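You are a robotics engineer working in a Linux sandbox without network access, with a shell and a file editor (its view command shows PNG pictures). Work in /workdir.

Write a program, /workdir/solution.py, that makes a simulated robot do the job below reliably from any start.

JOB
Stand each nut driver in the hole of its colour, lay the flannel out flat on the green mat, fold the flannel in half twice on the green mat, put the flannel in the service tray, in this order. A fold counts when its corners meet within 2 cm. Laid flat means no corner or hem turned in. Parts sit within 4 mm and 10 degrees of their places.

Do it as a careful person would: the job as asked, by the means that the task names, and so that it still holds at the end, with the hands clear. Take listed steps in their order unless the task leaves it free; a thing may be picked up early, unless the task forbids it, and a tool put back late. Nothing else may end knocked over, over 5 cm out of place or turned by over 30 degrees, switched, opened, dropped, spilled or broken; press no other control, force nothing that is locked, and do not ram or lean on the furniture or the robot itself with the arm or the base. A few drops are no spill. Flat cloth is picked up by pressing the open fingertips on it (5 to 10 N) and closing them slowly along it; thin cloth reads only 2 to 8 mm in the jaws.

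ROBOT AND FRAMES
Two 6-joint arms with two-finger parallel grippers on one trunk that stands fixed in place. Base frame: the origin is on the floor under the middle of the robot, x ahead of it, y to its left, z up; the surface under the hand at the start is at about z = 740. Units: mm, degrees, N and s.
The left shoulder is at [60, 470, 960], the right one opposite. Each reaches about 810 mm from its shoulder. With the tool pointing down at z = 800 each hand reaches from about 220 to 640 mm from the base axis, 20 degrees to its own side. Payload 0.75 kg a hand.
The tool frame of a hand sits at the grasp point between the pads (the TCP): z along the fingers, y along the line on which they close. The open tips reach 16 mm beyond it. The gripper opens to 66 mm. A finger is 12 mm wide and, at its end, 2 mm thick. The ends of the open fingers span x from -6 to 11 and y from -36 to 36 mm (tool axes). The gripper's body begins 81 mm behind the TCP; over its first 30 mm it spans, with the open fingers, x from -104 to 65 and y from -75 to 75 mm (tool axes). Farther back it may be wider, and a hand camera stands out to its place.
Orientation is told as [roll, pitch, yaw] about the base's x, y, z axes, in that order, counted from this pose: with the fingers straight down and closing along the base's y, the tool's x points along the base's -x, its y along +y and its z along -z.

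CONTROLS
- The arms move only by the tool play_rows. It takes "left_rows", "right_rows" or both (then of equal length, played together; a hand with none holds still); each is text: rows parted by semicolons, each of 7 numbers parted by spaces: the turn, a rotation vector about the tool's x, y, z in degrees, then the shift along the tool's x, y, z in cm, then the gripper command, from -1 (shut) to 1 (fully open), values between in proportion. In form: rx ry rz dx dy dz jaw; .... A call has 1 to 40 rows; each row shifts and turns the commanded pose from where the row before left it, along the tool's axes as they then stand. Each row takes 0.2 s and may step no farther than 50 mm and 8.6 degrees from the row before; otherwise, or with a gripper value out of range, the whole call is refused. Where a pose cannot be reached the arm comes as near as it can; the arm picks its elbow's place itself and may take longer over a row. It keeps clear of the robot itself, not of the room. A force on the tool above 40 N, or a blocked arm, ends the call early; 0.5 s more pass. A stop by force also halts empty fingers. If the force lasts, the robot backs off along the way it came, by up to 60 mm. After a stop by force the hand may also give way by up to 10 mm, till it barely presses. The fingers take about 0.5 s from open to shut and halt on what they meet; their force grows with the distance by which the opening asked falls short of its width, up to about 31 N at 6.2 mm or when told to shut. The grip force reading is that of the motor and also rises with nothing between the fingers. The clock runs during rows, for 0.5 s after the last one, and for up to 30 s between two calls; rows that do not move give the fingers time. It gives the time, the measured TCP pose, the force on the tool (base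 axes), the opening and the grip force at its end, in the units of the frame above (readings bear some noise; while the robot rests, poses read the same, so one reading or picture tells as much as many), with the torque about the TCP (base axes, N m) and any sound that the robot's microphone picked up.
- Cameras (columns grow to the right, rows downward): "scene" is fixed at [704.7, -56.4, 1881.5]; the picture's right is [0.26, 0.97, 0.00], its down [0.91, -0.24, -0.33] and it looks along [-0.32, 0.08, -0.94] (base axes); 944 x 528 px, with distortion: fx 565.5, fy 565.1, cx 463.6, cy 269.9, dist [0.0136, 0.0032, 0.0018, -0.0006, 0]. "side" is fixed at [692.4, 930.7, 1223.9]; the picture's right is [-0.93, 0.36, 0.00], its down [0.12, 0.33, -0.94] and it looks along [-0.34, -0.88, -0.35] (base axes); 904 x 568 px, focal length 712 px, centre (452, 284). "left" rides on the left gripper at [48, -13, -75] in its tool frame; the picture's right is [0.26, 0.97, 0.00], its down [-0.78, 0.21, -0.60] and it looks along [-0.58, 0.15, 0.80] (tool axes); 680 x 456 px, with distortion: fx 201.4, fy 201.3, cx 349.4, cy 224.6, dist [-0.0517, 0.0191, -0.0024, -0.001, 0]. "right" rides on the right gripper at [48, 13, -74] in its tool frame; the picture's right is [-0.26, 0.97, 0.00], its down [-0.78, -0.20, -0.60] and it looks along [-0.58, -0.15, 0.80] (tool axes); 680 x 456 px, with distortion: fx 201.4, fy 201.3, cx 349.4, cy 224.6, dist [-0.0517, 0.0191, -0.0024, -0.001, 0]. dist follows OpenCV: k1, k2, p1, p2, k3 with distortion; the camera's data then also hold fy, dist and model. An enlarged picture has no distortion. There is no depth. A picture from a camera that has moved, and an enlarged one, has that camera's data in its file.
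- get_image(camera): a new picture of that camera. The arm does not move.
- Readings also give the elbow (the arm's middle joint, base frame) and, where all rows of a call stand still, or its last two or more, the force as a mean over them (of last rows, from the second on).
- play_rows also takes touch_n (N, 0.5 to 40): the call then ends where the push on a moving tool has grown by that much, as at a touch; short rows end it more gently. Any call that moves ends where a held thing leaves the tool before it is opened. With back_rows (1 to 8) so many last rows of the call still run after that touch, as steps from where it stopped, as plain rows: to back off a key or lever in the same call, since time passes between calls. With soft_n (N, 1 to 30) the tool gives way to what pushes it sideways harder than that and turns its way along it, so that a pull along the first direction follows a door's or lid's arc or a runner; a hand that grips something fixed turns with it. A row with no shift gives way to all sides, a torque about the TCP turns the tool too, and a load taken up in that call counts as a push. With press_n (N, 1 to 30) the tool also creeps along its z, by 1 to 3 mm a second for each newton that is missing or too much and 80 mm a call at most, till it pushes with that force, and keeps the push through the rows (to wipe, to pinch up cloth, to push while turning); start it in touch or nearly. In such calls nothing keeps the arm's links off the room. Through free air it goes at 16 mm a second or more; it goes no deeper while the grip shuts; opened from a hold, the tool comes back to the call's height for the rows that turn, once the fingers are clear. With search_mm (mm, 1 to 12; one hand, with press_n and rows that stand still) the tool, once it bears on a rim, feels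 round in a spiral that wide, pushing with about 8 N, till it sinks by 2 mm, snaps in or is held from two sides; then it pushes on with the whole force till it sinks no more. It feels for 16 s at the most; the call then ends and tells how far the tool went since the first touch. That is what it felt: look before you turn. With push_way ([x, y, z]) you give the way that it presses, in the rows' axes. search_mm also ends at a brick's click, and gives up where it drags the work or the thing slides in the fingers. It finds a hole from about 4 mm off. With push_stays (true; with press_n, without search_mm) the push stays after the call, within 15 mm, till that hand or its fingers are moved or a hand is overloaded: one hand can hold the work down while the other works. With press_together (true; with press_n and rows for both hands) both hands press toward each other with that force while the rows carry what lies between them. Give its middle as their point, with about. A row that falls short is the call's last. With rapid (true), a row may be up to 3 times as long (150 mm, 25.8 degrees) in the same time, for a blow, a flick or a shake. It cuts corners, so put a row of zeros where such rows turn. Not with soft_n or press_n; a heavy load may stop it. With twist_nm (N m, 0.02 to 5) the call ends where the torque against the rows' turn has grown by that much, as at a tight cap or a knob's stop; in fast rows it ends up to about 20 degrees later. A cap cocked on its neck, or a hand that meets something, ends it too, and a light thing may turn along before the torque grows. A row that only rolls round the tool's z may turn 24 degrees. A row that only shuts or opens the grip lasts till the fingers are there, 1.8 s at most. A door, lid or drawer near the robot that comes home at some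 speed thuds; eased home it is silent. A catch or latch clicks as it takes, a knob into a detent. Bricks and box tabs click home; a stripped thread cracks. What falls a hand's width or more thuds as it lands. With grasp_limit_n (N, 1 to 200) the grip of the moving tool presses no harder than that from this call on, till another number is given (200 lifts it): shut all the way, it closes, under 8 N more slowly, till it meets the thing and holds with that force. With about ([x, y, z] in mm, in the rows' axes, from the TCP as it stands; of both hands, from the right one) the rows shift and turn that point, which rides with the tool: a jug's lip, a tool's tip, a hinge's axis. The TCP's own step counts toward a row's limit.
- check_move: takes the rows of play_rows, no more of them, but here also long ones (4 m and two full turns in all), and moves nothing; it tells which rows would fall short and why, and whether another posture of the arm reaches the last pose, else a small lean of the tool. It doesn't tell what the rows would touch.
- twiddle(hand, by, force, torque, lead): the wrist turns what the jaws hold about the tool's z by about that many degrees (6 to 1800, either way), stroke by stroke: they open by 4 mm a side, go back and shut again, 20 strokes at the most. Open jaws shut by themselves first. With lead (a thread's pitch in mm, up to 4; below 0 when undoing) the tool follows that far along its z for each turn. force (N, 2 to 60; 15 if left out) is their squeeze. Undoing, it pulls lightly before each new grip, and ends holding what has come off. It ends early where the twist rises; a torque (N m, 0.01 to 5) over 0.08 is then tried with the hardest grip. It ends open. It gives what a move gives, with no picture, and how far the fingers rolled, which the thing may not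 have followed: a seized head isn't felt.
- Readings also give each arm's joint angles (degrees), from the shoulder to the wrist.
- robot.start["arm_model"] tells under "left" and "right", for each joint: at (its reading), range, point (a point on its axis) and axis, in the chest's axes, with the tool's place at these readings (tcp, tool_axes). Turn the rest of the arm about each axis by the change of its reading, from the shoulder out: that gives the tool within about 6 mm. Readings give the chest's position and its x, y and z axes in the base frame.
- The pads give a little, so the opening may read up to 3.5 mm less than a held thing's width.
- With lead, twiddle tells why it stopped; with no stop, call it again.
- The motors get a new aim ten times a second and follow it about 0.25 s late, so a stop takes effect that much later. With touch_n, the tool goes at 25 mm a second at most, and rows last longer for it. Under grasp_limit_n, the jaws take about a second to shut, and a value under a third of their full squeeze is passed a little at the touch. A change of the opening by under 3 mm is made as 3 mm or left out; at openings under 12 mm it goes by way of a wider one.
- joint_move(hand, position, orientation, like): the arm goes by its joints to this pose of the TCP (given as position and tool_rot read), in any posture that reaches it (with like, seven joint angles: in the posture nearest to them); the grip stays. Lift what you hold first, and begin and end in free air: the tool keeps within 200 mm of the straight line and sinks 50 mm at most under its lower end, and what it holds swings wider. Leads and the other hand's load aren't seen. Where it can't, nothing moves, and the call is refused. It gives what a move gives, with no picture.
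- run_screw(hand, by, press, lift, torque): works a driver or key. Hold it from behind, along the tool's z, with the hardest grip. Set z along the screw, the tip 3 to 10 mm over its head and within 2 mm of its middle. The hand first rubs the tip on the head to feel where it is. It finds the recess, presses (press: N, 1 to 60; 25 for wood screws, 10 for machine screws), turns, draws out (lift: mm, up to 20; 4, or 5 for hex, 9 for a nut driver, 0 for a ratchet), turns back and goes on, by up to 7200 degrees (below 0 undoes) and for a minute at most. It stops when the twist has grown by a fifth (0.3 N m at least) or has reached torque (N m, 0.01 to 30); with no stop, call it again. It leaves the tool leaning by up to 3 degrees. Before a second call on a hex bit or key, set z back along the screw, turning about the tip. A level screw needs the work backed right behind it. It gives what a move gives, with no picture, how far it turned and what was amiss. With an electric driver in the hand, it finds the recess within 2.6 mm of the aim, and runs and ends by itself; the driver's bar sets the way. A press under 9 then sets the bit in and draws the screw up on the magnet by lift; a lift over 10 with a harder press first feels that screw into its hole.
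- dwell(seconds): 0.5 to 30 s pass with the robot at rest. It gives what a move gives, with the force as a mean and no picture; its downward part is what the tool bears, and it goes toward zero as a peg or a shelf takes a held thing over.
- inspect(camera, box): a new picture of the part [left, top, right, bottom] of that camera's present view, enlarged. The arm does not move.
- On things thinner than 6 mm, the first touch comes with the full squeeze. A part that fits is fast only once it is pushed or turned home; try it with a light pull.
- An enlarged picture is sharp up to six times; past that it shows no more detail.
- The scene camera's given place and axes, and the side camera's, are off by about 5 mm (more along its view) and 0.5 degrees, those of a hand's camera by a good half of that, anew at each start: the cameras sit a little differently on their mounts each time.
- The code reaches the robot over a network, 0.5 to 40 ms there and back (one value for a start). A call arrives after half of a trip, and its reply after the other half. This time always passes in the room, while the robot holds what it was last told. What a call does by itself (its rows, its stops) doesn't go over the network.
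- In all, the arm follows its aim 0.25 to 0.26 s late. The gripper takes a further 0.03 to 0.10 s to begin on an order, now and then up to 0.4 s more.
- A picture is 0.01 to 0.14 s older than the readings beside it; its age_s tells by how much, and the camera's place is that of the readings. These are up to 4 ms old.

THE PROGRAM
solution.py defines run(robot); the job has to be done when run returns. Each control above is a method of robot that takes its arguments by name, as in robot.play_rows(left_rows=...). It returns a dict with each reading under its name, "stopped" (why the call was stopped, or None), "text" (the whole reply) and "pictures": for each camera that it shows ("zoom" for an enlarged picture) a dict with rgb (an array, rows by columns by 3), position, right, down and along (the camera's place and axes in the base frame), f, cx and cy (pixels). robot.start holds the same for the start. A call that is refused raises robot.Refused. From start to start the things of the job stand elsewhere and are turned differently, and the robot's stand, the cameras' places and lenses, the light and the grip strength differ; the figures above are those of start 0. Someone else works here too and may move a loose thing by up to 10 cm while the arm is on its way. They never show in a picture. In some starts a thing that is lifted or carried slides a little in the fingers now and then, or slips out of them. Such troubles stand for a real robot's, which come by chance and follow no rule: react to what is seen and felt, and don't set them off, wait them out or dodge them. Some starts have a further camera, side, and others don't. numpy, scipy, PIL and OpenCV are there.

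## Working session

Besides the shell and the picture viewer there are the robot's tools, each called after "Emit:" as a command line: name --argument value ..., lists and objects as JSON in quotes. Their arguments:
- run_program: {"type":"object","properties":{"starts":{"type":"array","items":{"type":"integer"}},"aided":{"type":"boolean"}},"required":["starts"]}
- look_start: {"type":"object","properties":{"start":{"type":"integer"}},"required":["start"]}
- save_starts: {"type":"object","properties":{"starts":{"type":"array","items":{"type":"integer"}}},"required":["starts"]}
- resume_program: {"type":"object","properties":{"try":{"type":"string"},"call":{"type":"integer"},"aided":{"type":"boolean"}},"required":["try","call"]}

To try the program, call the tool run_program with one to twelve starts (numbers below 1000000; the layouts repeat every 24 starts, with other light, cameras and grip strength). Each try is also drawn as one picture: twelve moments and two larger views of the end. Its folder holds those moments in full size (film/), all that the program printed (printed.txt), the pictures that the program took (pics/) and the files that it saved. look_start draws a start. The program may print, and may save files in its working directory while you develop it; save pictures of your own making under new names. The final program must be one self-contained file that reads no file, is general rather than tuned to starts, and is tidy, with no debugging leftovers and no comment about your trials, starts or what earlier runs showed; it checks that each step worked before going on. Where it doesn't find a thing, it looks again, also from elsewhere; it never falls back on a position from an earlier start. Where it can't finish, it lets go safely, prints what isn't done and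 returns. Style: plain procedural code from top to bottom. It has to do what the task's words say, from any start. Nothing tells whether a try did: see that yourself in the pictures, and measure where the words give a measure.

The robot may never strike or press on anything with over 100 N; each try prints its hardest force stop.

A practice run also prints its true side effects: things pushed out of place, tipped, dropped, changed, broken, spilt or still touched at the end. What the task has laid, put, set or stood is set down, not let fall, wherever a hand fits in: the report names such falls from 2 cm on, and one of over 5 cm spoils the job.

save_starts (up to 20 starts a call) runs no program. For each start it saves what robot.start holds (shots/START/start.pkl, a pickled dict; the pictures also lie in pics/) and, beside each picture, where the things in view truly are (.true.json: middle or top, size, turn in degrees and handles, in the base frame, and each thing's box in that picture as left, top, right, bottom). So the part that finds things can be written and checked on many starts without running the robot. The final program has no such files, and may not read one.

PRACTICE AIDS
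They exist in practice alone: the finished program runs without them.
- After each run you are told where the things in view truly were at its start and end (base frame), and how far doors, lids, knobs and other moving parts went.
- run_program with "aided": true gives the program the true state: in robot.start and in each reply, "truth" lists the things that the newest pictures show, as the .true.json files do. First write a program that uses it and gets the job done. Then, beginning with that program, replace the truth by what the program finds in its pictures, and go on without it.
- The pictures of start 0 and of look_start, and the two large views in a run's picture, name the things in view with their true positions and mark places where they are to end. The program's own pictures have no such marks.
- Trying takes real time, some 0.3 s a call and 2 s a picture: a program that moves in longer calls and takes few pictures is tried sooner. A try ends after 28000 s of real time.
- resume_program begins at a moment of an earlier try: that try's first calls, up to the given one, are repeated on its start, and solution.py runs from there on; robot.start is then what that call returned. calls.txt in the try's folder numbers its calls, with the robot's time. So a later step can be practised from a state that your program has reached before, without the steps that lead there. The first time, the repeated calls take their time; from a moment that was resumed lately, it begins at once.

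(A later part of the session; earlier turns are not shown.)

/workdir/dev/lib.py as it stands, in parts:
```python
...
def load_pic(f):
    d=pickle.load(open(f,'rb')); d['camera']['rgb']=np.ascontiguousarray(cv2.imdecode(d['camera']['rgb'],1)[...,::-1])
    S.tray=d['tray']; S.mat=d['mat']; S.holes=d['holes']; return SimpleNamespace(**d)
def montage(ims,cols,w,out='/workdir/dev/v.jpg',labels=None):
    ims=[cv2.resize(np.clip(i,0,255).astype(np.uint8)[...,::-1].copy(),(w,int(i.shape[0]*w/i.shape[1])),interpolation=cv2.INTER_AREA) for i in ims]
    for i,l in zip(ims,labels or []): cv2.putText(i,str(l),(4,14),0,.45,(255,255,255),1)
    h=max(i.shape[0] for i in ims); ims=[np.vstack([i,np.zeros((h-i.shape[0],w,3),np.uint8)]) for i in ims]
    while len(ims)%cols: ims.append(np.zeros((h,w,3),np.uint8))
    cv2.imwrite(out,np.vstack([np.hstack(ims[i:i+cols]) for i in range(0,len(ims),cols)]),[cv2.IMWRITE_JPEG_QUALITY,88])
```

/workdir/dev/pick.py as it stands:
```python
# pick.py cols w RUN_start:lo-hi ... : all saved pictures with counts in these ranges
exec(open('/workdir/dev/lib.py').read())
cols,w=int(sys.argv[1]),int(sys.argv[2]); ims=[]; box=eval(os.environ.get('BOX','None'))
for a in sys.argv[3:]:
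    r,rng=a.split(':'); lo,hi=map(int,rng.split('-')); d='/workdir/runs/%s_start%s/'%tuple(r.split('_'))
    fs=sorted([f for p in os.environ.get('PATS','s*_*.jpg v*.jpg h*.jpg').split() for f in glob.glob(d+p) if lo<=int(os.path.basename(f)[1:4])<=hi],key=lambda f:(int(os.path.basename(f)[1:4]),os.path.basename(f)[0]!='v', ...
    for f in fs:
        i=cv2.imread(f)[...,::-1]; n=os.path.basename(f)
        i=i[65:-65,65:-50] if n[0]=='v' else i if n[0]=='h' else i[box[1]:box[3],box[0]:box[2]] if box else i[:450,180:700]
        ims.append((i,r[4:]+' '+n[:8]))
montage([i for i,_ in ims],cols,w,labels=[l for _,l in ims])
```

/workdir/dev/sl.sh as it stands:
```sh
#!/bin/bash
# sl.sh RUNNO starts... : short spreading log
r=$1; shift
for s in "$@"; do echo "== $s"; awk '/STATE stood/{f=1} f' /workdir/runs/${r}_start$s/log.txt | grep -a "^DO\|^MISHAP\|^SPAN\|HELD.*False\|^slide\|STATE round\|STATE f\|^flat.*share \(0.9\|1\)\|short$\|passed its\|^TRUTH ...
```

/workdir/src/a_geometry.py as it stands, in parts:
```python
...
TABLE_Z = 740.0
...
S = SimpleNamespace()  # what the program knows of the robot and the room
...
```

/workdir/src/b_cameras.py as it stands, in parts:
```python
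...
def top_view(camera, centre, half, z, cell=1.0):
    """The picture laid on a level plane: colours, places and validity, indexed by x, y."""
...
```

Emit:
run_program --starts '[0,1,2,3,5,6,7,14,18,20]' --aided true

```text
start 0: the program ran to its end; ended at 571 s after 361 calls; force stops 0; side effects: none; picture: runs/053_start0/film.png
truly, at the start (base frame, mm): service tray middle [413.0, 282.0, 769.0], turned -90.0 degrees; red nut driver middle [393.0, 213.0, 756.0], turned -90.0 degrees; orange nut driver middle [393.0, 397.0, 756.0], turned -90.0 degrees; yellow nut driver middle [393.0, 167.0, 756.0], turned -90.0 degrees; green nut driver middle [393.0, 305.0, 756.0], turned -90.0 degrees; blue nut driver middle [394.0, 351.0, 756.0], turned -90.0 degrees; black nut driver middle [393.0, 259.0, 756.0], turned -90.0 degrees; flannel middle [411.0, -124.0, 763.0], its own corners [[483.0, -144.0, 743.0], [396.0, -236.0, 744.0], [305.0, -163.0, 741.0], [476.0, -35.0, 741.0]], 19% lying open; green mat top [440.0, -128.0, 740.0], turned -90.0 degrees; service tray top [392.0, 282.0, 746.0], turned -90.0 degrees
truly, at the end (base frame, mm): service tray middle [413.0, 282.0, 769.0], turned -90.0 degrees; red nut driver middle [393.0, 213.0, 756.0], turned -90.0 degrees; orange nut driver middle [393.0, 397.0, 756.0], turned -90.0 degrees; yellow nut driver middle [393.0, 167.0, 756.0], turned -90.0 degrees; green nut driver middle [393.0, 305.0, 756.0], turned -90.0 degrees; blue nut driver middle [394.0, 351.0, 756.0], turned -90.0 degrees; black nut driver middle [393.0, 259.0, 756.0], turned -90.0 degrees; flannel middle [498.0, -122.0, 747.0], its own corners [[520.0, 116.0, 765.0], [333.0, -220.0, 741.0], [531.0, -357.0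, 743.0], [488.0, -1.0, 742.0]], 50% lying open; green mat top [440.0, -128.0, 740.0], turned -90.0 degrees; service tray top [392.0, 282.0, 746.0], turned -90.0 degrees; folded blue work t-shirt middle [463.0, 621.0, 769.0], turned -89.0 degrees; folded blue work t-shirt middle [480.0, 626.0, 749.0], turned -91.0 degrees
EXC Trouble('the flannel could not be laid flat')

start 1: the program ran to its end; ended at 387 s after 253 calls; force stops 0; side effects: none; picture: runs/053_start1/film.png
truly, at the start (base frame, mm): service tray middle [463.0, 232.0, 769.0], turned -90.0 degrees; red nut driver middle [444.0, 163.0, 756.0], turned -90.0 degrees; orange nut driver middle [443.0, 347.0, 756.0], turned -90.0 degrees; yellow nut driver middle [443.0, 117.0, 756.0], turned -90.0 degrees; green nut driver middle [443.0, 255.0, 756.0], turned -90.0 degrees; blue nut driver middle [444.0, 301.0, 756.0], turned -90.0 degrees; black nut driver middle [443.0, 209.0, 756.0], turned -90.0 degrees; flannel middle [410.0, -200.0, 761.0], its own corners [[486.0, -192.0, 750.0], [431.0, -313.0, 745.0], [331.0, -288.0, 741.0], [440.0, -108.0, 741.0]], 19% lying open; green mat top [490.0, -178.0, 740.0], turned -90.0 degrees; service tray top [442.0, 232.0, 746.0], turned -90.0 degrees
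truly, at the end (base frame, mm): service tray middle [463.0, 232.0, 769.0], turned -90.0 degrees; red nut driver middle [444.0, 163.0, 756.0], turned -90.0 degrees; orange nut driver middle [443.0, 347.0, 756.0], turned -90.0 degrees; yellow nut driver middle [443.0, 117.0, 756.0], turned -90.0 degrees; green nut driver middle [443.0, 255.0, 756.0], turned -90.0 degrees; blue nut driver middle [444.0, 301.0, 756.0], turned -90.0 degrees; black nut driver middle [443.0, 209.0, 756.0], turned -90.0 degrees; flannel middle [430.0, -113.0, 746.0], its own corners [[508.0, -32.0, 753.0], [486.0, -13.0, 741.0], [516.0, -12.0, 745.0], [522.0, -30.0, 741.0]], 27% lying open; green mat top [490.0, -178.0, 740.0], turned -90.0 degrees; service tray top [442.0, 232.0, 746.0], turned -90.0 degrees; folded blue work t-shirt middle [514.0, 571.0, 769.0], turned -89.0 degrees; folded blue work t-shirt middle [531.0, 576.0, 749.0], turned -91.0 degrees
flat at 309.4
done

start 2: the program ran to its end; ended at 501 s after 300 calls; force stops 1, the hardest at 46 N; side effects: none; picture: runs/053_start2/film.png
truly, at the start (base frame, mm): service tray middle [413.0, 82.0, 769.0], turned -90.0 degrees; red nut driver middle [394.0, 13.0, 756.0], turned -90.0 degrees; orange nut driver middle [393.0, 197.0, 756.0], turned -90.0 degrees; yellow nut driver middle [393.0, -33.0, 756.0], turned -90.0 degrees; green nut driver middle [393.0, 105.0, 756.0], turned -90.0 degrees; blue nut driver middle [394.0, 151.0, 756.0], turned -90.0 degrees; black nut driver middle [393.0, 59.0, 756.0], turned -90.0 degrees; flannel middle [466.0, -285.0, 764.0], its own corners [[543.0, -294.0, 741.0], [452.0, -400.0, 742.0], [355.0, -336.0, 741.0], [515.0, -232.0, 742.0]], 19%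 lying open; green mat top [440.0, -328.0, 740.0], turned -90.0 degrees; service tray top [392.0, 82.0, 746.0], turned -90.0 degrees
truly, at the end (base frame, mm): service tray middle [413.0, 82.0, 769.0], turned -90.0 degrees; red nut driver middle [394.0, 13.0, 756.0], turned -90.0 degrees; orange nut driver middle [393.0, 197.0, 756.0], turned -90.0 degrees; yellow nut driver middle [393.0, -33.0, 756.0], turned -90.0 degrees; green nut driver middle [393.0, 105.0, 756.0], turned -90.0 degrees; blue nut driver middle [394.0, 151.0, 756.0], turned -90.0 degrees; black nut driver middle [393.0, 59.0, 756.0], turned -90.0 degrees; flannel middle [395.0, -302.0, 741.0], its own corners [[548.0, -103.0, 747.0], [558.0, -492.0, 741.0], [293.0, -500.0, 743.0], [266.0, -144.0, 762.0]], 90% lying open; green mat top [440.0, -328.0, 740.0], turned -90.0 degrees; service tray top [392.0, 82.0, 746.0], turned -90.0 degrees; folded blue work t-shirt middle [464.0, 421.0, 769.0], turned -89.0 degrees; folded blue work t-shirt middle [481.0, 426.0, 749.0], turned -91.0 degrees
EXC Trouble('the flannel could not be laid flat')

start 3: the program ran to its end; ended at 525 s after 338 calls; force stops 0; side effects: none; picture: runs/053_start3/film.png
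truly, at the start (base frame, mm): service tray middle [463.0, 332.0, 769.0], turned -90.0 degrees; red nut driver middle [444.0, 263.0, 756.0], turned -90.0 degrees; orange nut driver middle [443.0, 447.0, 756.0], turned -90.0 degrees; yellow nut driver middle [443.0, 217.0, 756.0], turned -90.0 degrees; green nut driver middle [443.0, 355.0, 756.0], turned -90.0 degrees; blue nut driver middle [444.0, 401.0, 756.0], turned -90.0 degrees; black nut driver middle [443.0, 309.0, 756.0], turned -90.0 degrees; flannel middle [478.0, -79.0, 763.0], its own corners [[552.0, -91.0, 741.0], [474.0, -187.0, 743.0], [370.0, -134.0, 741.0], [547.0, 18.0, 741.0]], 20% lying open; green mat top [490.0, -78.0, 740.0], turned -90.0 degrees; service tray top [442.0, 332.0, 746.0], turned -90.0 degrees
truly, at the end (base frame, mm): service tray middle [463.0, 332.0, 769.0], turned -90.0 degrees; red nut driver middle [444.0, 263.0, 756.0], turned -90.0 degrees; orange nut driver middle [443.0, 447.0, 756.0], turned -90.0 degrees; yellow nut driver middle [443.0, 217.0, 756.0], turned -90.0 degrees; green nut driver middle [443.0, 355.0, 756.0], turned -90.0 degrees; blue nut driver middle [444.0, 401.0, 756.0], turned -90.0 degrees; black nut driver middle [443.0, 309.0, 756.0], turned -90.0 degrees; flannel middle [485.0, -74.0, 742.0], its own corners [[326.0, -280.0, 748.0], [333.0, 111.0, 741.0], [612.0, 126.0, 741.0], [624.0, -265.0, 741.0]], 94% lying open; green mat top [490.0, -78.0, 740.0], turned -90.0 degrees; service tray top [442.0, 332.0, 746.0], turned -90.0 degrees; folded blue work t-shirt middle [514.0, 671.0, 769.0], turned -89.0 degrees; folded blue work t-shirt middle [531.0, 676.0, 749.0], turned -91.0 degrees
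EXC Trouble('the flannel could not be laid flat')

start 5: the program ran to its end; ended at 283 s after 187 calls; force stops 0; side effects: none; picture: runs/053_start5/film.png
truly, at the start (base frame, mm): service tray middle [513.0, 232.0, 769.0], turned -90.0 degrees; red nut driver middle [494.0, 163.0, 756.0], turned -90.0 degrees; orange nut driver middle [493.0, 347.0, 756.0], turned -90.0 degrees; yellow nut driver middle [493.0, 117.0, 756.0], turned -90.0 degrees; green nut driver middle [493.0, 255.0, 756.0], turned -90.0 degrees; blue nut driver middle [494.0, 301.0, 756.0], turned -90.0 degrees; black nut driver middle [493.0, 209.0, 756.0], turned -90.0 degrees; flannel middle [542.0, -197.0, 764.0], its own corners [[618.0, -202.0, 741.0], [539.0, -300.0, 741.0], [455.0, -277.0, 743.0], [613.0, -91.0, 741.0]], 19% lying open; green mat top [540.0, -178.0, 740.0], turned -90.0 degrees; service tray top [492.0, 232.0, 746.0], turned -90.0 degrees
truly, at the end (base frame, mm): service tray middle [513.0, 233.0, 769.0], turned -90.0 degrees; red nut driver middle [494.0, 164.0, 756.0], turned -90.0 degrees; orange nut driver middle [494.0, 348.0, 756.0], turned -90.0 degrees; yellow nut driver middle [494.0, 118.0, 756.0], turned -90.0 degrees; green nut driver middle [494.0, 256.0, 756.0], turned -90.0 degrees; blue nut driver middle [494.0, 302.0, 756.0], turned -90.0 degrees; black nut driver middle [494.0, 209.0, 756.0], turned -90.0 degrees; flannel middle [465.0, -161.0, 746.0], its own corners [[522.0, -29.0, 741.0], [590.0, -263.0, 744.0], [533.0, -48.0, 752.0], [526.0, -36.0, 748.0]], 35% lying open; green mat top [540.0, -178.0, 740.0], turned -90.0 degrees; service tray top [492.0, 233.0, 746.0], turned -90.0 degrees; folded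 blue work t-shirt middle [564.0, 571.0, 769.0], turned -89.0 degrees; folded blue work t-shirt middle [581.0, 576.0, 749.0], turned -91.0 degrees
flat at 204.7
done

start 6: the program ran to its end; ended at 525 s after 354 calls; force stops 0; side effects: none; picture: runs/053_start6/film.png
truly, at the start (base frame, mm): service tray middle [413.0, 182.0, 769.0], turned -90.0 degrees; red nut driver middle [393.0, 113.0, 756.0], turned -90.0 degrees; orange nut driver middle [393.0, 297.0, 756.0], turned -90.0 degrees; yellow nut driver middle [393.0, 67.0, 756.0], turned -90.0 degrees; green nut driver middle [393.0, 205.0, 756.0], turned -90.0 degrees; blue nut driver middle [394.0, 251.0, 756.0], turned -90.0 degrees; black nut driver middle [393.0, 159.0, 756.0], turned -90.0 degrees; flannel middle [441.0, -161.0, 761.0], its own corners [[517.0, -167.0, 753.0], [447.0, -267.0, 744.0], [343.0, -223.0, 741.0], [506.0, -54.0, 741.0]], 19% lying open; green mat top [440.0, -228.0, 740.0], turned -90.0 degrees; service tray top [392.0, 182.0, 746.0], turned -90.0 degrees
truly, at the end (base frame, mm): service tray middle [413.0, 182.0, 769.0], turned -90.0 degrees; red nut driver middle [393.0, 113.0, 756.0], turned -90.0 degrees; orange nut driver middle [393.0, 297.0, 756.0], turned -90.0 degrees; yellow nut driver middle [393.0, 67.0, 756.0], turned -90.0 degrees; green nut driver middle [393.0, 205.0, 756.0], turned -90.0 degrees; blue nut driver middle [394.0, 251.0, 756.0], turned -90.0 degrees; black nut driver middle [393.0, 159.0, 756.0], turned -90.0 degrees; flannel middle [448.0, -202.0, 743.0], its own corners [[504.0, -36.0, 745.0], [511.0, -355.0, 751.0], [296.0, -394.0, 743.0], [315.0, -5.0, 741.0]], 74% lying open; green mat top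 [440.0, -228.0, 740.0], turned -90.0 degrees; service tray top [392.0, 182.0, 746.0], turned -90.0 degrees; folded blue work t-shirt middle [463.0, 521.0, 769.0], turned -89.0 degrees
EXC Trouble('the flannel could not be laid flat')

start 7: the program ran to its end; ended at 519 s after 329 calls; force stops 0; side effects: none; picture: runs/053_start7/film.png
truly, at the start (base frame, mm): service tray middle [563.0, 232.0, 769.0], turned -90.0 degrees; red nut driver middle [544.0, 163.0, 756.0], turned -90.0 degrees; orange nut driver middle [543.0, 347.0, 756.0], turned -90.0 degrees; yellow nut driver middle [543.0, 117.0, 756.0], turned -90.0 degrees; green nut driver middle [543.0, 255.0, 756.0], turned -90.0 degrees; blue nut driver middle [544.0, 301.0, 756.0], turned -90.0 degrees; black nut driver middle [543.0, 209.0, 756.0], turned -90.0 degrees; flannel middle [482.0, -147.0, 761.0], its own corners [[569.0, -154.0, 754.0], [513.0, -261.0, 742.0], [412.0, -246.0, 741.0], [516.0, -48.0, 741.0]], 21% lying open; green mat top [590.0, -178.0, 740.0], turned -90.0 degrees; service tray top [542.0, 232.0, 746.0], turned -90.0 degrees
truly, at the end (base frame, mm): service tray middle [563.0, 232.0, 769.0], turned -90.0 degrees; red nut driver middle [544.0, 163.0, 756.0], turned -90.0 degrees; orange nut driver middle [543.0, 347.0, 756.0], turned -90.0 degrees; yellow nut driver middle [543.0, 117.0, 756.0], turned -90.0 degrees; green nut driver middle [543.0, 255.0, 756.0], turned -90.0 degrees; blue nut driver middle [544.0, 301.0, 756.0], turned -90.0 degrees; black nut driver middle [543.0, 209.0, 756.0], turned -90.0 degrees; flannel middle [511.0, -75.0, 758.0], its own corners [[452.0, -23.0, 741.0], [551.0, -200.0, 741.0], [468.0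, 40.0, 741.0], [483.0, -32.0, 770.0]], 25% lying open; green mat top [590.0, -178.0, 740.0], turned -90.0 degrees; service tray top [542.0, 232.0, 746.0], turned -90.0 degrees; folded blue work t-shirt middle [614.0, 571.0, 769.0], turned -89.0 degrees
EXC Trouble('the flannel could not be laid flat')

start 14: the program ran to its end; ended at 510 s after 343 calls; force stops 0; side effects: none; picture: runs/053_start14/film.png
truly, at the start (base frame, mm): service tray middle [363.0, 432.0, 769.0], turned -90.0 degrees; red nut driver middle [344.0, 363.0, 756.0], turned -90.0 degrees; orange nut driver middle [343.0, 547.0, 756.0], turned -90.0 degrees; yellow nut driver middle [343.0, 317.0, 756.0], turned -90.0 degrees; green nut driver middle [343.0, 455.0, 756.0], turned -90.0 degrees; blue nut driver middle [344.0, 501.0, 756.0], turned -90.0 degrees; black nut driver middle [343.0, 409.0, 756.0], turned -90.0 degrees; flannel middle [311.0, 74.0, 761.0], its own corners [[391.0, 57.0, 741.0], [316.0, -38.0, 742.0], [217.0, -1.0, 741.0], [365.0, 175.0, 741.0]], 20% lying open; green mat top [390.0, 22.0, 740.0], turned -90.0 degrees; service tray top [342.0, 432.0, 746.0], turned -90.0 degrees
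truly, at the end (base frame, mm): service tray middle [363.0, 432.0, 769.0], turned -90.0 degrees; red nut driver middle [344.0, 363.0, 756.0], turned -90.0 degrees; orange nut driver middle [343.0, 547.0, 756.0], turned -90.0 degrees; yellow nut driver middle [343.0, 317.0, 756.0], turned -90.0 degrees; green nut driver middle [343.0, 455.0, 756.0], turned -90.0 degrees; blue nut driver middle [344.0, 501.0, 756.0], turned -90.0 degrees; black nut driver middle [343.0, 409.0, 756.0], turned -90.0 degrees; flannel middle [434.0, 7.0, 744.0], its own corners [[439.0, -75.0, 743.0], [566.0, 145.0, 753.0], [280.0, 191.0, 741.0], [293.0, -192.0, 748.0]], 75% lying open; green mat top [390.0, 22.0, 740.0], turned -90.0 degrees; service tray top [342.0, 432.0, 746.0], turned -90.0 degrees; folded blue work t-shirt middle [414.0, 771.0, 769.0], turned -89.0 degrees; folded blue work t-shirt middle [431.0, 776.0, 749.0], turned -91.0 degrees
EXC Trouble('the flannel could not be laid flat')

start 18: the program ran to its end; ended at 587 s after 387 calls; force stops 0; side effects: none; picture: runs/053_start18/film.png
truly, at the start (base frame, mm): service tray middle [463.0, 132.0, 769.0], turned -90.0 degrees; red nut driver middle [444.0, 63.0, 756.0], turned -90.0 degrees; orange nut driver middle [443.0, 247.0, 756.0], turned -90.0 degrees; yellow nut driver middle [443.0, 17.0, 756.0], turned -90.0 degrees; green nut driver middle [443.0, 155.0, 756.0], turned -90.0 degrees; blue nut driver middle [444.0, 201.0, 756.0], turned -90.0 degrees; black nut driver middle [443.0, 109.0, 756.0], turned -90.0 degrees; flannel middle [480.0, -239.0, 760.0], its own corners [[552.0, -243.0, 749.0], [490.0, -348.0, 742.0], [416.0, -321.0, 741.0], [529.0, -154.0, 741.0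]], 18% lying open; green mat top [490.0, -278.0, 740.0], turned -90.0 degrees; service tray top [442.0, 132.0, 746.0], turned -90.0 degrees
truly, at the end (base frame, mm): service tray middle [463.0, 132.0, 769.0], turned -90.0 degrees; red nut driver middle [444.0, 63.0, 756.0], turned -90.0 degrees; orange nut driver middle [443.0, 247.0, 756.0], turned -90.0 degrees; yellow nut driver middle [443.0, 17.0, 756.0], turned -90.0 degrees; green nut driver middle [443.0, 155.0, 756.0], turned -90.0 degrees; blue nut driver middle [444.0, 201.0, 756.0], turned -90.0 degrees; black nut driver middle [443.0, 109.0, 756.0], turned -90.0 degrees; flannel middle [461.0, -314.0, 743.0], its own corners [[318.0, -127.0, 751.0], [343.0, -517.0, 741.0], [472.0, -441.0, 775.0], [499.0, -118.0, 743.0]], 66% lying open; green mat top [490.0, -278.0, 740.0], turned -90.0 degrees; service tray top [442.0, 132.0, 746.0], turned -90.0 degrees; folded blue work t-shirt middle [514.0, 471.0, 769.0], turned -89.0 degrees
EXC Trouble('the flannel could not be laid flat')

start 20: the program ran to its end; ended at 527 s after 338 calls; force stops 1, the hardest at 43 N; side effects: none; picture: runs/053_start20/film.png
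truly, at the start (base frame, mm): service tray middle [413.0, 132.0, 769.0], turned -90.0 degrees; red nut driver middle [394.0, 63.0, 756.0], turned -90.0 degrees; orange nut driver middle [393.0, 247.0, 756.0], turned -90.0 degrees; yellow nut driver middle [393.0, 17.0, 756.0], turned -90.0 degrees; green nut driver middle [393.0, 155.0, 756.0], turned -90.0 degrees; blue nut driver middle [394.0, 201.0, 756.0], turned -90.0 degrees; black nut driver middle [393.0, 109.0, 756.0], turned -90.0 degrees; flannel middle [436.0, -191.0, 760.0], its own corners [[512.0, -189.0, 749.0], [458.0, -301.0, 748.0], [345.0, -271.0, 741.0], [474.0, -127.0, 742.0]], 18% lying open; green mat top [440.0, -278.0, 740.0], turned -90.0 degrees; service tray top [392.0, 132.0, 746.0], turned -90.0 degrees
truly, at the end (base frame, mm): service tray middle [413.0, 132.0, 769.0], turned -90.0 degrees; red nut driver middle [394.0, 63.0, 756.0], turned -90.0 degrees; orange nut driver middle [393.0, 247.0, 756.0], turned -90.0 degrees; yellow nut driver middle [393.0, 17.0, 756.0], turned -90.0 degrees; green nut driver middle [393.0, 155.0, 756.0], turned -90.0 degrees; blue nut driver middle [394.0, 201.0, 756.0], turned -90.0 degrees; black nut driver middle [393.0, 109.0, 756.0], turned -90.0 degrees; flannel middle [459.0, -262.0, 743.0], its own corners [[493.0, -81.0, 751.0], [532.0, -456.0, 743.0], [300.0, -449.0, 744.0], [330.0, -64.0, 758.0]], 77% lying open; green mat top [440.0, -278.0, 740.0], turned -90.0 degrees; service tray top [392.0, 132.0, 746.0], turned -90.0 degrees; folded blue work t-shirt middle [464.0, 471.0, 769.0], turned -89.0 degrees; folded blue work t-shirt middle [481.0, 476.0, 749.0], turned -91.0 degrees
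EXC Trouble('the flannel could not be laid flat')
```

```bash
cd /workdir; dev/sl.sh 053 0 1 2 3 5 6 7 14 18 20
```

```text
== 0
#2@68;open_up;SPAN 303;#20@158;lay_out;SPAN 378;#24@215;flat? [-2.1 15.6 0.9 1.5] dent 3.2 [ 9. 9.5 10. 9.2] share 1.004 off -20;lay_away;SPAN 388;#28@265;lay_out;SPAN 382;#32@320;flat? [13.2 15.6 -2.5 -2.2] dent 5.7 [9.3 8. 7.9 9. ] share 0.992 off -31;lay_away;SPAN 375;#36@368;lay_out;SPAN 373;#40@424;flat? [ 1.8 15.6 0.9 8.3] dent 4.0 [ 7.3 9.8 10. 6.7] share 0.998 off -20;lay_away;SPAN 385;#44@473;open_up;HELD pinch False 0.0;SPAN 393;#55@570;
== 1
#2@70;open_up;#32@173;open_up;SPAN 342;#39@253;lay_out;SPAN 380;#43@309;flat? [ 4.1 7.1 -1.9 3.4] dent 3.4 [10. 8.5 8.7 10. ] share 0.996 off -24;STATE flat t 309.4;SPAN 384;STATE fold1 t 358.2;TRUTH fold2 [[508, -32, 753], [486, -13, 741], [516, -12, 745], [522, -30, 741]] 3d 40 xy 40 [776.0];STATE fold2 t 387.3;
== 2
#2@81;open_up;HELD pinch False 0.0;SPAN 361;#19@190;lay_out;SPAN 390;#23@249;flat? [ 0.6 15.9 6.2 44.2] dent 10.4 [ 0. 10. 10. 7.7] share 0.935 off -14;lay_away;FORCE@273;;SPAN 363;#27@303;lay_out;SPAN 363;#31@363;flat? [ 6.4 -0.1 -15.6 38.8] dent 8.4 [ 4.9 10. 10. 0. ] share 0.996 off 16;lay_away;slide [31.8 -6.6] 0.0 ('right', ([ 292.3, -162.7]), 0);slide [31.6 -0.1] 0.0 ('right', ([ 292.7, -429.1]), 0);SPAN 393;#39@443;lay_out;SPAN 374;#43@500;flat? [ 5.6 35.9 -1.1 45.2] dent 2.9 [ 0. 8.8 10. 6.5] share 0.912 off -8;
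== 3
#2@61;open_up;SPAN 301;#12@139;open_up;SPAN 397;#28@222;lay_out;slide [-229.2 -27. ] 0.0 ('left', ([547.2, 71.8]), 16);slide [19.9 10.1] 0.0 ('right', ([338.6, 50.6]), 8);SPAN 395;#36@323;flat? [ 0.4 -0.6 2. 16.5] dent 3.5 [10. 8.8 8.3 10. ] share 0.991 off -23;lay_away;SPAN 390;#40@371;lay_out;SPAN 387;#44@423;flat? [-5.7 29.5 11.8 3.3] dent 25.9 [10. 9.6 7.9 9.4] share 0.930 off -31;lay_away;SPAN 386;#48@471;lay_out;SPAN 393;#52@525;flat? [-7.2 18.7 -2.2 34.6] dent 3.3 [10. 8.3 6.8 10. ] share 0.952 off -27;
== 5
#2@69;open_up;short@118;SPAN 351;#10@148;lay_out;SPAN 384;#14@204;flat? [ 1.3 7.3 -1.6 11.3] dent 9.5 [8.4 9.2 9.9 9. ] share 0.976 off -8;STATE flat t 204.7;SPAN 399;STATE fold1 t 253.9;TRUTH fold2 [[522, -29, 741], [590, -263, 744], [533, -48, 752], [526, -36, 748]] 3d 244 xy 244 [775.0];STATE fold2 t 282.8;
== 6
#2@69;open_up;HELD pinch False 0.0;SPAN 316;#18@176;open_up;SPAN 343;#60@309;lay_out;SPAN 381;#64@367;flat? [ 5.9 4.2 -7. 10.3] dent 4.0 [ 0. 10. 10. 9.4] share 1.007 off -19;lay_away;SPAN 376;#68@417;lay_out;SPAN 356;#72@475;flat? [ 3.7 20.7 2.8 3.8] dent 3.5 [ 8.9 0. 10. 0. ] share 1.013 off -22;lay_away;SPAN 347;#76@525;
== 7
#2@67;open_up;SPAN 354;#8@133;lay_out;slide [23.2 66.8] 0.0 ('right', ([439.1, -80.9]), 8);slide [16.3 0.1] 0.0 ('right', ([ 447.8, -277.5]), 0);HELD sweep False 0.0;MISHAP the flannel does not hang between the hands;#16@216;open_up;short@260;SPAN 362;#23@289;lay_out;slide [-151.5 -17.2] 0.0 ('right', ([591.7, -36.6]), 32);slide [27.9 16.9] 0.0 ('right', ([436.5, -47.9]), 4);SPAN 375;#31@385;flat? [ 5. 21.2 -3.1 42.3] dent 10.0 [ 8.8 10. 9.9 0. ] share 0.910 off -6;lay_away;slide [16.4 0.1] 0.0 ('right', ([ 448.6, -283. ]), 0);slide [17.4 5.8] 0.0 ('right', ([446.6, -31.7]), 8);SPAN 383;#39@467;flat? [-2.4 18.4 10.4 26.8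] dent 7.2 [ 6.4 10. 8.8 5.9] share 0.933 off -19;lay_out;HELD sweep False 0.0;MISHAP the flannel does not hang between the hands;#43@518;
== 14
#2@67;open_up;SPAN 337;#9@134;flat? [ 7.8 2.3 4.6 31.2] dent 7.8 [ 8.8 10. 10. 10. ] share 0.953 off 3;lay_out;MISHAP the flannel does not hang between the hands;#13@185;open_up;SPAN 314;#34@278;lay_out;HELD sweep False 0.0;MISHAP the flannel does not hang between the hands;#38@326;open_up;HELD pinch False 0.0;short@374;SPAN 341;#66@460;lay_away;SPAN 265;#70@509;
== 18
#2@79;open_up;SPAN 342;#14@160;lay_out;SPAN 380;#18@218;flat? [-4.2 19. -2.9 11.1] dent 8.1 [ 9.7 8.9 10. 9.2] share 0.959 off -6;lay_away;MISHAP the right hand could not take the hem;#21@239;flat? [10.6 16.6 -5. 19.5] dent 13.4 [ 8.7 10. 10. 10. ] share 0.936 off 2;lay_out;slide [23.1 -0.2] 0.0 ('right', ([ 345.7, -363.1]), 0);SPAN 378;#27@309;lay_away;slide [21. 0.5] 0.0 ('right', ([ 345.5, -127.7]), 0);SPAN 392;#33@378;lay_out;SPAN 373;#37@434;flat? [ 6.8 3. -7.7 18.1] dent 10.5 [10. 10. 10. 7.5] share 0.977 off 4;lay_away;slide [27.4 -0.3] 0.0 ('right', ([ 339.3, -380.9]), 0);MISHAP the right hand could not take the hem;#42@469;flat? [22.8 7.6 -2.8 31.2] dent 9.7 [ 0. 10. 10. 6.6] share 0.948 off -2;open_up;SPAN 314;#72@587;
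== 20
#2@79;open_up;SPAN 328;#22@173;lay_out;SPAN 367;#26@236;flat? [17.2 35.8 33.5 43.4] dent 13.1 [8.5 5.1 3. 0. ] share 0.900 off -16;lay_away;slide [34.8 -0.1] 0.0 ('right', ([ 283.2, -379.7]), 0);SPAN 382;#32@306;lay_out;SPAN 355;#36@361;flat? [ 8.7 25. -0.2 -0.7] dent 11.3 [8.4 7.1 8.8 8.7] share 0.979 off -18;lay_away;SPAN 385;#40@415;lay_out;SPAN 371;#44@471;flat? [ 8.5 17.8 -5.7 14.4] dent 3.3 [6.4 7.5 9.1 6.6] share 0.986 off -15;lay_away;FORCE@496;;SPAN 387;#48@526;
```

```bash
cd /workdir; cat dev/rounds.py; python3 dev/rounds.py 053 200 0 2 3 6 7
```

```text
# rounds.py RUNNO w starts... : top views of the rounds, one row per start
exec(open('/workdir/dev/lib.py').read())
r,w=sys.argv[1],int(sys.argv[2]); rows=[]; cols=1900//w
for s in sys.argv[3:]:
    d='/workdir/runs/%s_start%s/'%(r,s); ns=sorted(int(os.path.basename(f)[5:-4]) for f in glob.glob(d+'round*.pkl'))
    fs=[d+'v%03d.jpg'%n for n in ns][1:]; ims=[(cv2.imread(f)[65:-65,65:-50,::-1],s+' '+f[-7:-4]) for f in fs if os.path.exists(f)]
    if os.environ.get('PACK') is None:
        while len(ims)%cols: ims.append((np.zeros_like(ims[0][0]),''))
    rows+=ims
montage([i for i,_ in rows],cols,w,labels=[l for _,l in rows])
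```

View /workdir/dev/v.jpg

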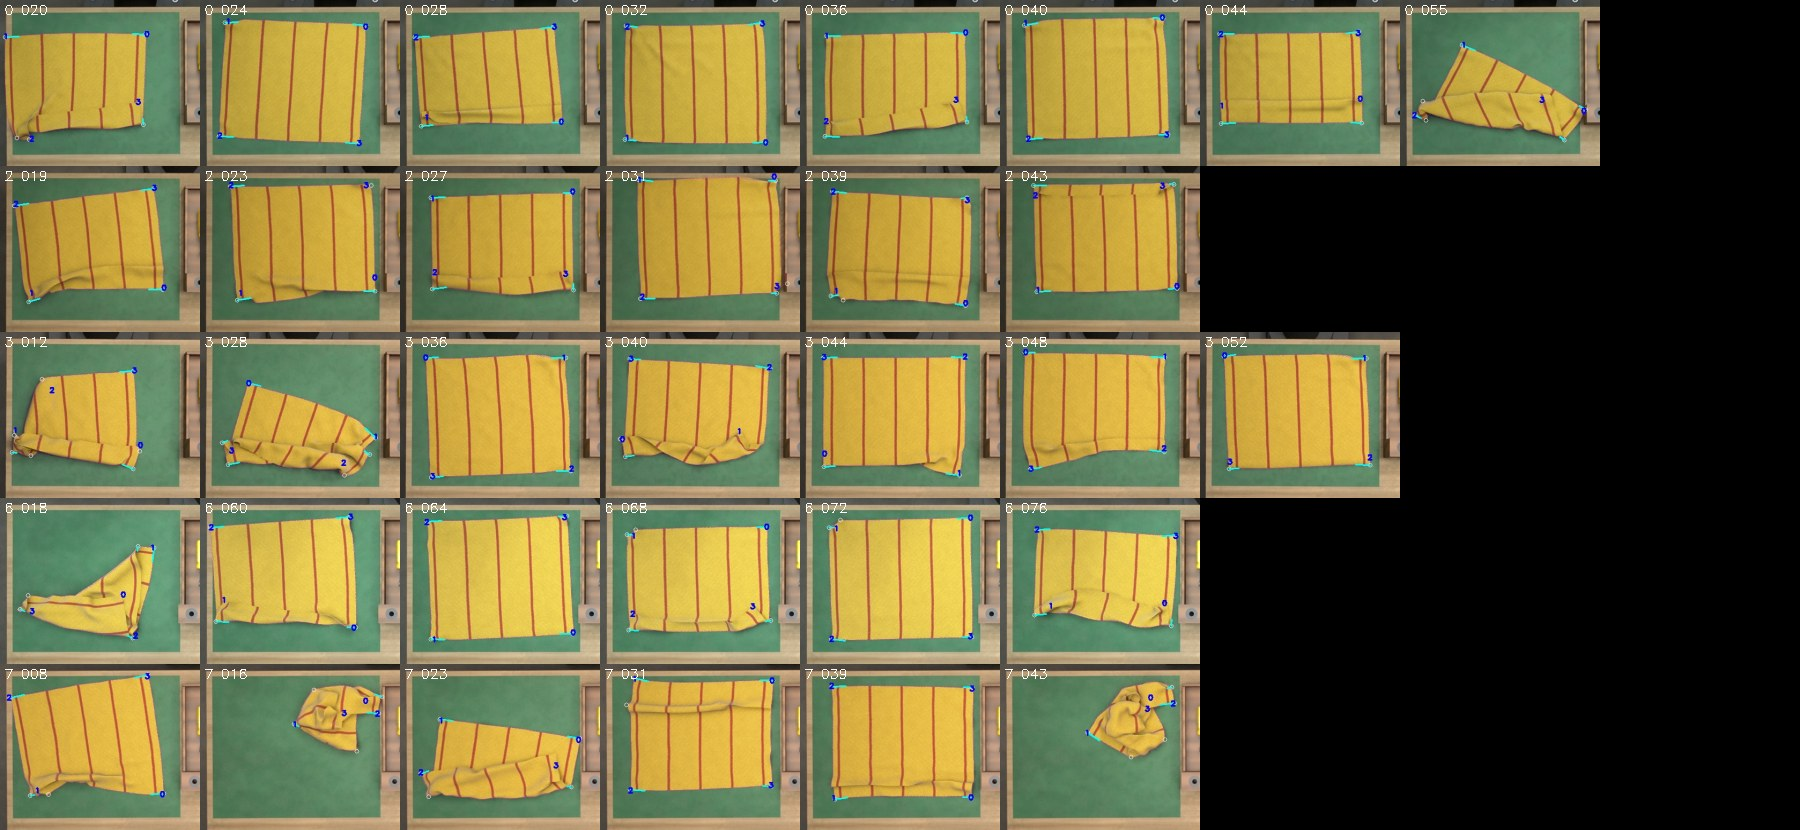

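```bash
cd /workdir; for s in 0 1 3 5 6 14 18 20; do echo == $s; grep -a "^TRUTH\|^flat?" runs/053_start$s/log.txt | grep -a -B1 "share \(0.9[5-9]\|1\)" | grep -av "^--" | cut -c1-170; done; python3 dev/pick.py 4 470 053_0:24 053_0:32 053_0:40 053_3:36 053_3:52 053_18:18 053_20:36 053_20:44
```

```text
== 0
TRUTH [[282, 66, 748], [268, -319, 743], [589, -343, 741], [610, 47, 741]] {'top_z': 757.0, 'lies_open': 0.99}
flat? [-2.1 15.6  0.9  1.5] dent 3.2 [ 9.   9.5 10.   9.2] share 1.004 off -20
TRUTH [[608, 66, 741], [595, -322, 757], [283, -322, 759], [274, 57, 743]] {'top_z': 759.0, 'lies_open': 0.98}
flat? [13.2 15.6 -2.5 -2.2] dent 5.7 [9.3 8.  7.9 9. ] share 0.992 off -31
TRUTH [[257, 57, 746], [272, -326, 741], [597, -318, 741], [586, 69, 741]] {'top_z': 752.0, 'lies_open': 0.99}
flat? [ 1.8 15.6  0.9  8.3] dent 4.0 [ 7.3  9.8 10.   6.7] share 0.998 off -20
== 1
TRUTH [[639, -384, 747], [652, 10, 741], [322, 26, 741], [313, -364, 741]] {'top_z': 752.0, 'lies_open': 1.0}
flat? [ 4.1  7.1 -1.9  3.4] dent 3.4 [10.   8.5  8.7 10. ] share 0.996 off -24
== 3
TRUTH [[332, -277, 749], [331, 110, 742], [643, 130, 741], [664, -258, 742]] {'top_z': 758.0, 'lies_open': 0.98}
flat? [ 0.4 -0.6  2.  16.5] dent 3.5 [10.   8.8  8.3 10. ] share 0.991 off -23
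TRUTH [[326, -280, 748], [333, 111, 741], [612, 126, 741], [624, -265, 741]] {'top_z': 757.0, 'lies_open': 0.94}
flat? [-7.2 18.7 -2.2 34.6] dent 3.3 [10.   8.3  6.8 10. ] share 0.952 off -27
== 5
TRUTH [[679, 49, 741], [692, -344, 741], [369, -361, 753], [369, 24, 741]] {'top_z': 756.0, 'lies_open': 0.96}
flat? [ 1.3  7.3 -1.6 11.3] dent 9.5 [8.4 9.2 9.9 9. ] share 0.976 off -8
== 6
TRUTH [[586, -12, 745], [606, -401, 753], [275, -422, 741], [262, -36, 741]] {'top_z': 753.0, 'lies_open': 1.0}
flat? [ 5.9  4.2 -7.  10.3] dent 4.0 [ 0.  10.  10.   9.4] share 1.007 off -19
TRUTH [[264, -20, 741], [293, -395, 741], [604, -408, 745], [596, -20, 749]] {'top_z': 753.0, 'lies_open': 1.0}
flat? [ 3.7 20.7  2.8  3.8] dent 3.5 [ 8.9  0.  10.   0. ] share 1.013 off -22
== 14
TRUTH [[274, 193, 741], [263, -192, 741], [594, -212, 741], [575, 174, 741]] {'top_z': 768.0, 'lies_open': 0.94}
flat? [ 7.8  2.3  4.6 31.2] dent 7.8 [ 8.8 10.  10.  10. ] share 0.953 off 3
== 18
TRUTH [[623, -48, 741], [617, -442, 741], [301, -441, 745], [307, -52, 741]] {'top_z': 760.0, 'lies_open': 0.95}
flat? [-4.2 19.  -2.9 11.1] dent 8.1 [ 9.7  8.9 10.   9.2] share 0.959 off -6
TRUTH [[310, -53, 741], [285, -436, 741], [620, -452, 744], [624, -60, 755]] {'top_z': 757.0, 'lies_open': 0.96}
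flat? [ 6.8  3.  -7.7 18.1] dent 10.5 [10.  10.  10.   7.5] share 0.977 off 4
== 20
TRUTH [[598, -77, 744], [567, -467, 755], [255, -455, 748], [269, -78, 758]] {'top_z': 758.0, 'lies_open': 0.96}
flat? [ 8.7 25.  -0.2 -0.7] dent 11.3 [8.4 7.1 8.8 8.7] share 0.979 off -18
TRUTH [[257, -70, 748], [263, -455, 742], [573, -476, 752], [585, -83, 741]] {'top_z': 758.0, 'lies_open': 0.97}
flat? [ 8.5 17.8 -5.7 14.4] dent 3.3 [6.4 7.5 9.1 6.6] share 0.986 off -15Traceback (most recent call last):
  File "/workdir/dev/pick.py", line 5, in <module>
    r,rng=a.split(':'); lo,hi=map(int,rng.split('-')); d='/workdir/runs/%s_start%s/'%tuple(r.split('_'))
                        ^^^^^
ValueError: not enough values to unpack (expected 2, got 1)
```

View /workdir/dev/v.jpg

```text
The path /workdir/dev/v.jpg does not exist. Please provide a valid path.
```

```bash
cd /workdir; cat dev/pick.py; cat > dev/raw.py <<'E'
# raw.py cols w 053_0:24 ... : unmarked top views of close-ups (env HALF, CELL, DX, DY)
exec(open('/workdir/dev/lib.py').read())
cols,w=int(sys.argv[1]),int(sys.argv[2]); ims=[];labs=[]
for a in sys.argv[3:]:
    r,n=a.split(':'); f=glob.glob('/workdir/runs/%s_start%s/c%03d_*.pkl'%(*r.split('_'),int(n)))[0]; d=load_pic(f)
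    half=float(os.environ.get('HALF',235)); c=S.mat[:2]+[float(os.environ.get('DX',0)),float(os.environ.get('DY',0))]
    v=top_view(d.camera,c,half,TABLE_Z+3,2*half/w)[0]; g=float(os.environ.get('GAIN',1)); m=np.median(v,(0,1)); ims.append((v-m)*g+m); labs.append(a)
montage(ims,cols,w,labels=labs)
E
python3 dev/raw.py 4 470 053_0:24 053_0:32 053_0:40 053_3:36 053_3:52 053_18:18 053_20:36 053_20:44
```

```text
# pick.py cols w RUN_start:lo-hi ... : all saved pictures with counts in these ranges
exec(open('/workdir/dev/lib.py').read())
cols,w=int(sys.argv[1]),int(sys.argv[2]); ims=[]; box=eval(os.environ.get('BOX','None'))
for a in sys.argv[3:]:
    r,rng=a.split(':'); lo,hi=map(int,rng.split('-')); d='/workdir/runs/%s_start%s/'%tuple(r.split('_'))
    fs=sorted([f for p in os.environ.get('PATS','s*_*.jpg v*.jpg h*.jpg').split() for f in glob.glob(d+p) if lo<=int(os.path.basename(f)[1:4])<=hi],key=lambda f:(int(os.path.basename(f)[1:4]),os.path.basename(f)[0]!='v',f))
    for f in fs:
        i=cv2.imread(f)[...,::-1]; n=os.path.basename(f)
        i=i[65:-65,65:-50] if n[0]=='v' else i if n[0]=='h' else i[box[1]:box[3],box[0]:box[2]] if box else i[:450,180:700]
        ims.append((i,r[4:]+' '+n[:8]))
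montage([i for i,_ in ims],cols,w,labels=[l for _,l in ims])
```

View /workdir/dev/v.jpg

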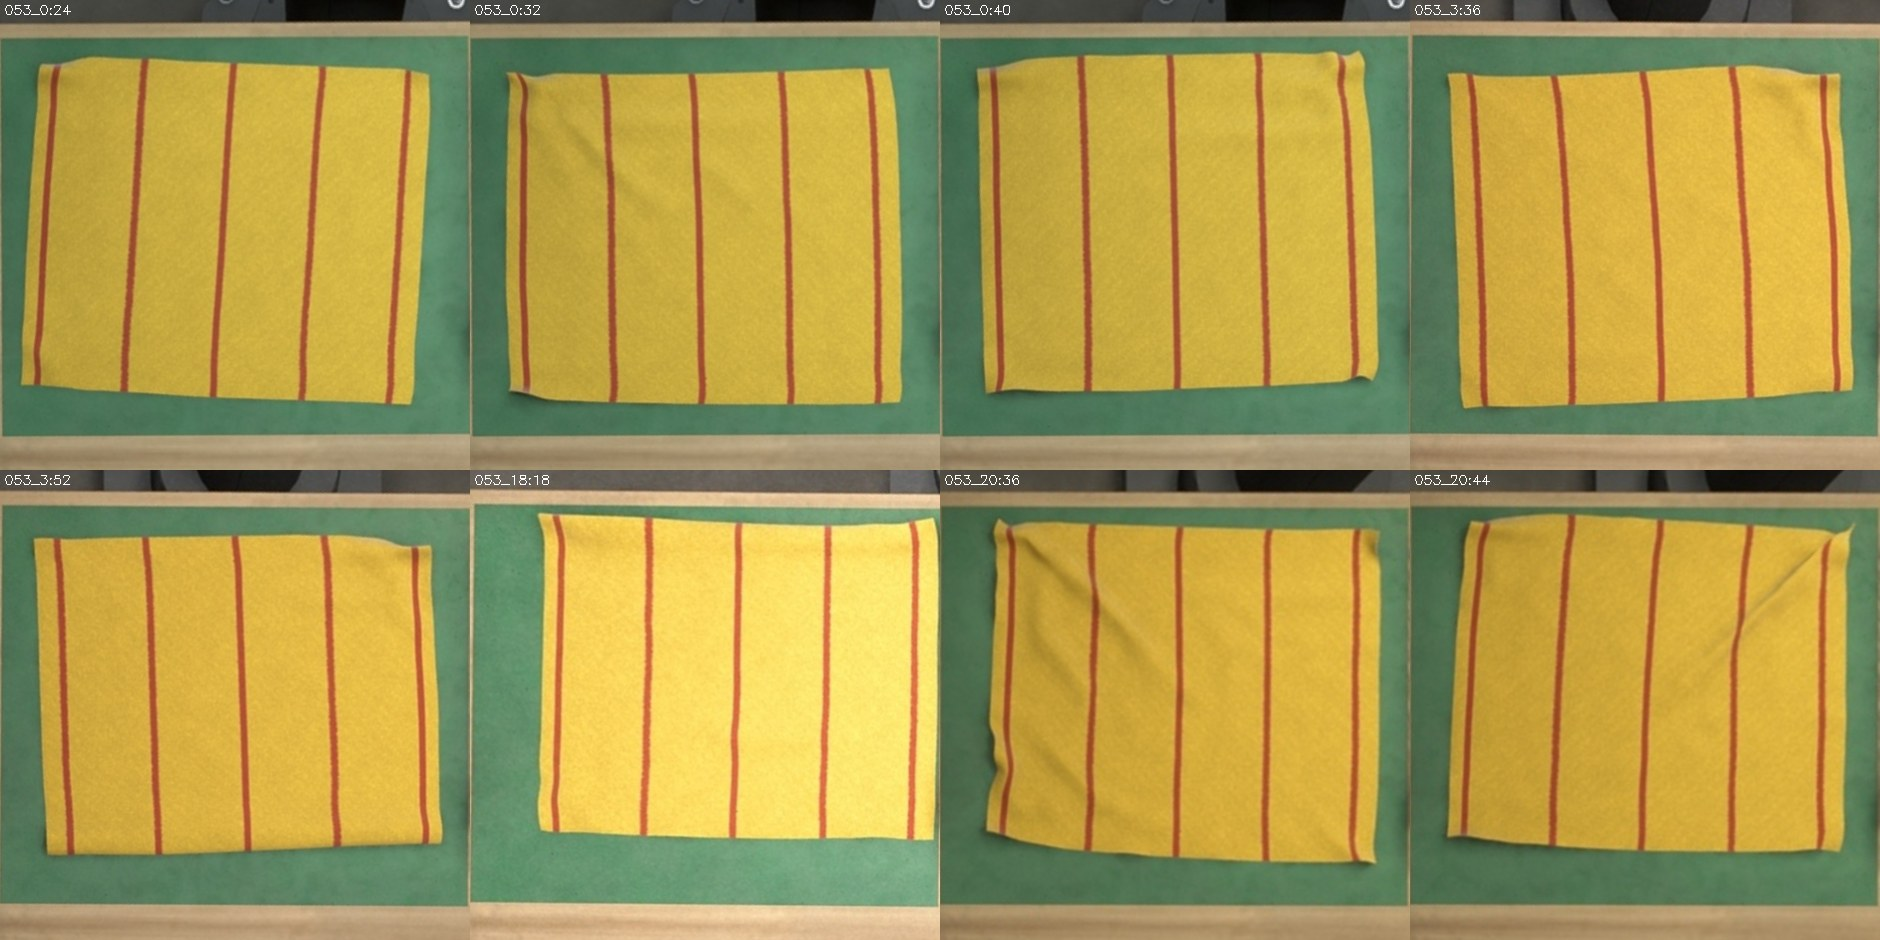

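```bash
cd /workdir; for s in 1 5; do echo == $s; awk '/STATE flat/{f=1} f' runs/053_start$s/log.txt | grep -a "^TRUTH\|^grip\|^HELD\|^STRIP\|^back\|^end seen\|^far c\|pic c\|^SPAN" | cut -c1-150; done; ls runs/053_start5/*.jpg | tail -22 | xargs -n1 basename | tr '\n' ' '; python3 dev/pick.py 7 270 053_1:46-60 053_5:17-40
```

```text
== 1
   pic c044_scenez
grip left [337.7  14.7] yaw -92 lean 0 at [357.3   7.3 741.3] w 5.3 g 3.2
HELD sweep True 1.6
   pic c045_scenez
TRUTH [[639, -384, 748], [652, 10, 741], [342, 23, 755], [306, -361, 741]] {'top_z': 757.0, 'lies_open': 0.98}
   pic c046_scenez
grip right [ 322.9 -352.2] yaw 88 lean 0 at [ 348.2 -348.5  742.2] w 2.4 g 19.8
HELD sweep True 2.4
SPAN 384.2594679355332
   pic c047_scenez
TRUTH [[491, -377, 747], [478, 12, 741], [264, 26, 903], [269, -374, 900]] {'top_z': 916.0, 'lies_open': 0.67}
far corners [ 482.6   12.6  492.9 -375.3] left [461.7  10.1]
   pic c048_scenez
TRUTH [[491, -378, 747], [478, 12, 741], [369, 15, 852], [381, -378, 839]] {'top_z': 854.0, 'lies_open': 0.5}
far corners [ 482.    12.4  493.6 -374.3] left [461.1  10.4]
   pic c049_scenez
TRUTH [[495, -375, 741], [479, 13, 741], [507, 14, 748], [500, -368, 759]] {'top_z': 759.0, 'lies_open': 0.5}
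STRIP [395.7 157.4 386.9 174.4]
   pic c050_scenez
grip right [ 441.2 -358.8] yaw -2 lean 0 at [ 448.9 -339.8  744.2] w 8.1 g 9.3
HELD sweep True 2.5
back 45
   pic c051_scenez
TRUTH [[486, -387, 786], [487, -24, 741], [517, -25, 748], [496, -372, 791]] {'top_z': 791.0, 'lies_open': 0.48}
end seen [10.3  8.8]
   pic c052_scenez
TRUTH [[508, -32, 753], [486, -13, 741], [516, -12, 745], [522, -30, 741]] {'top_z': 776.0, 'lies_open': 0.27}
   pic c053_scenez
TRUTH fold2 [[508, -32, 753], [486, -13, 741], [516, -12, 745], [522, -30, 741]] 3d 40 xy 40 [776.0]
== 5
   pic c015_scenez
grip left [375.4  18.2] yaw -85 lean 0 at [394.    9.2 740.8] w 2.7 g 32.2
HELD sweep True 2.2
   pic c016_scenez
TRUTH [[668, 60, 741], [690, -334, 741], [365, -358, 751], [382, 24, 752]] {'top_z': 769.0, 'lies_open': 0.97}
   pic c017_scenez
grip right [ 375.7 -354. ] yaw 90 lean 0 at [ 399.6 -352.8  742.5] w 1.9 g 6.9
HELD sweep True 1.9
SPAN 399.89191262724205
   pic c018_scenez
TRUTH [[493, 57, 741], [542, -330, 741], [318, -387, 903], [313, 22, 900]] {'top_z': 917.0, 'lies_open': 0.64}
far corners [ 496.3   49.8  542.1 -335.9] left [474.8  53. ]
   pic c019_scenez
TRUTH [[503, 62, 741], [532, -328, 741], [432, -351, 842], [385, 47, 843]] {'top_z': 860.0, 'lies_open': 0.52}
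far corners [ 505.7   55.   529.8 -336.5] left [484.5  57.5]
   pic c020_scenez
TRUTH [[522, 64, 741], [530, -326, 741], [529, -332, 745], [519, 57, 758]] {'top_z': 758.0, 'lies_open': 0.51}
STRIP [400.5 159.7 395.2 163.5]
   pic c021_scenez
grip right [ 469.6 -323.3] yaw 0 lean 0 at [ 473.9 -307.7  742.7] w 1.6 g 32.0
HELD sweep True 1.6
back 105
   pic c022_scenez
TRUTH [[525, -35, 741], [542, -420, 741], [530, -404, 798], [523, -45, 758]] {'top_z': 798.0, 'lies_open': 0.5}
end seen [1.7 4.3]
   pic c023_scenez
TRUTH [[522, -29, 741], [590, -263, 744], [533, -48, 752], [526, -36, 748]] {'top_z': 775.0, 'lies_open': 0.35}
   pic c024_scenez
TRUTH fold2 [[522, -29, 741], [590, -263, 744], [533, -48, 752], [526, -36, 748]] 3d 244 xy 244 [775.0]
s013_187_side.jpg s013_191_side.jpg s013_193_side.jpg s017_236_side.jpg s018_239_side.jpg s019_241_side.jpg s019_243_side.jpg s022_269_side.jpg s022_270_side.jpg s022_271_side.jpg s022_275_side.jpg s024_283_side.jpg v002.jpg v010.jpg v012.jpg v014.jpg v016.jpg v018.jpg v019.jpg v020.jpg v022.jpg v023.jpg 
```

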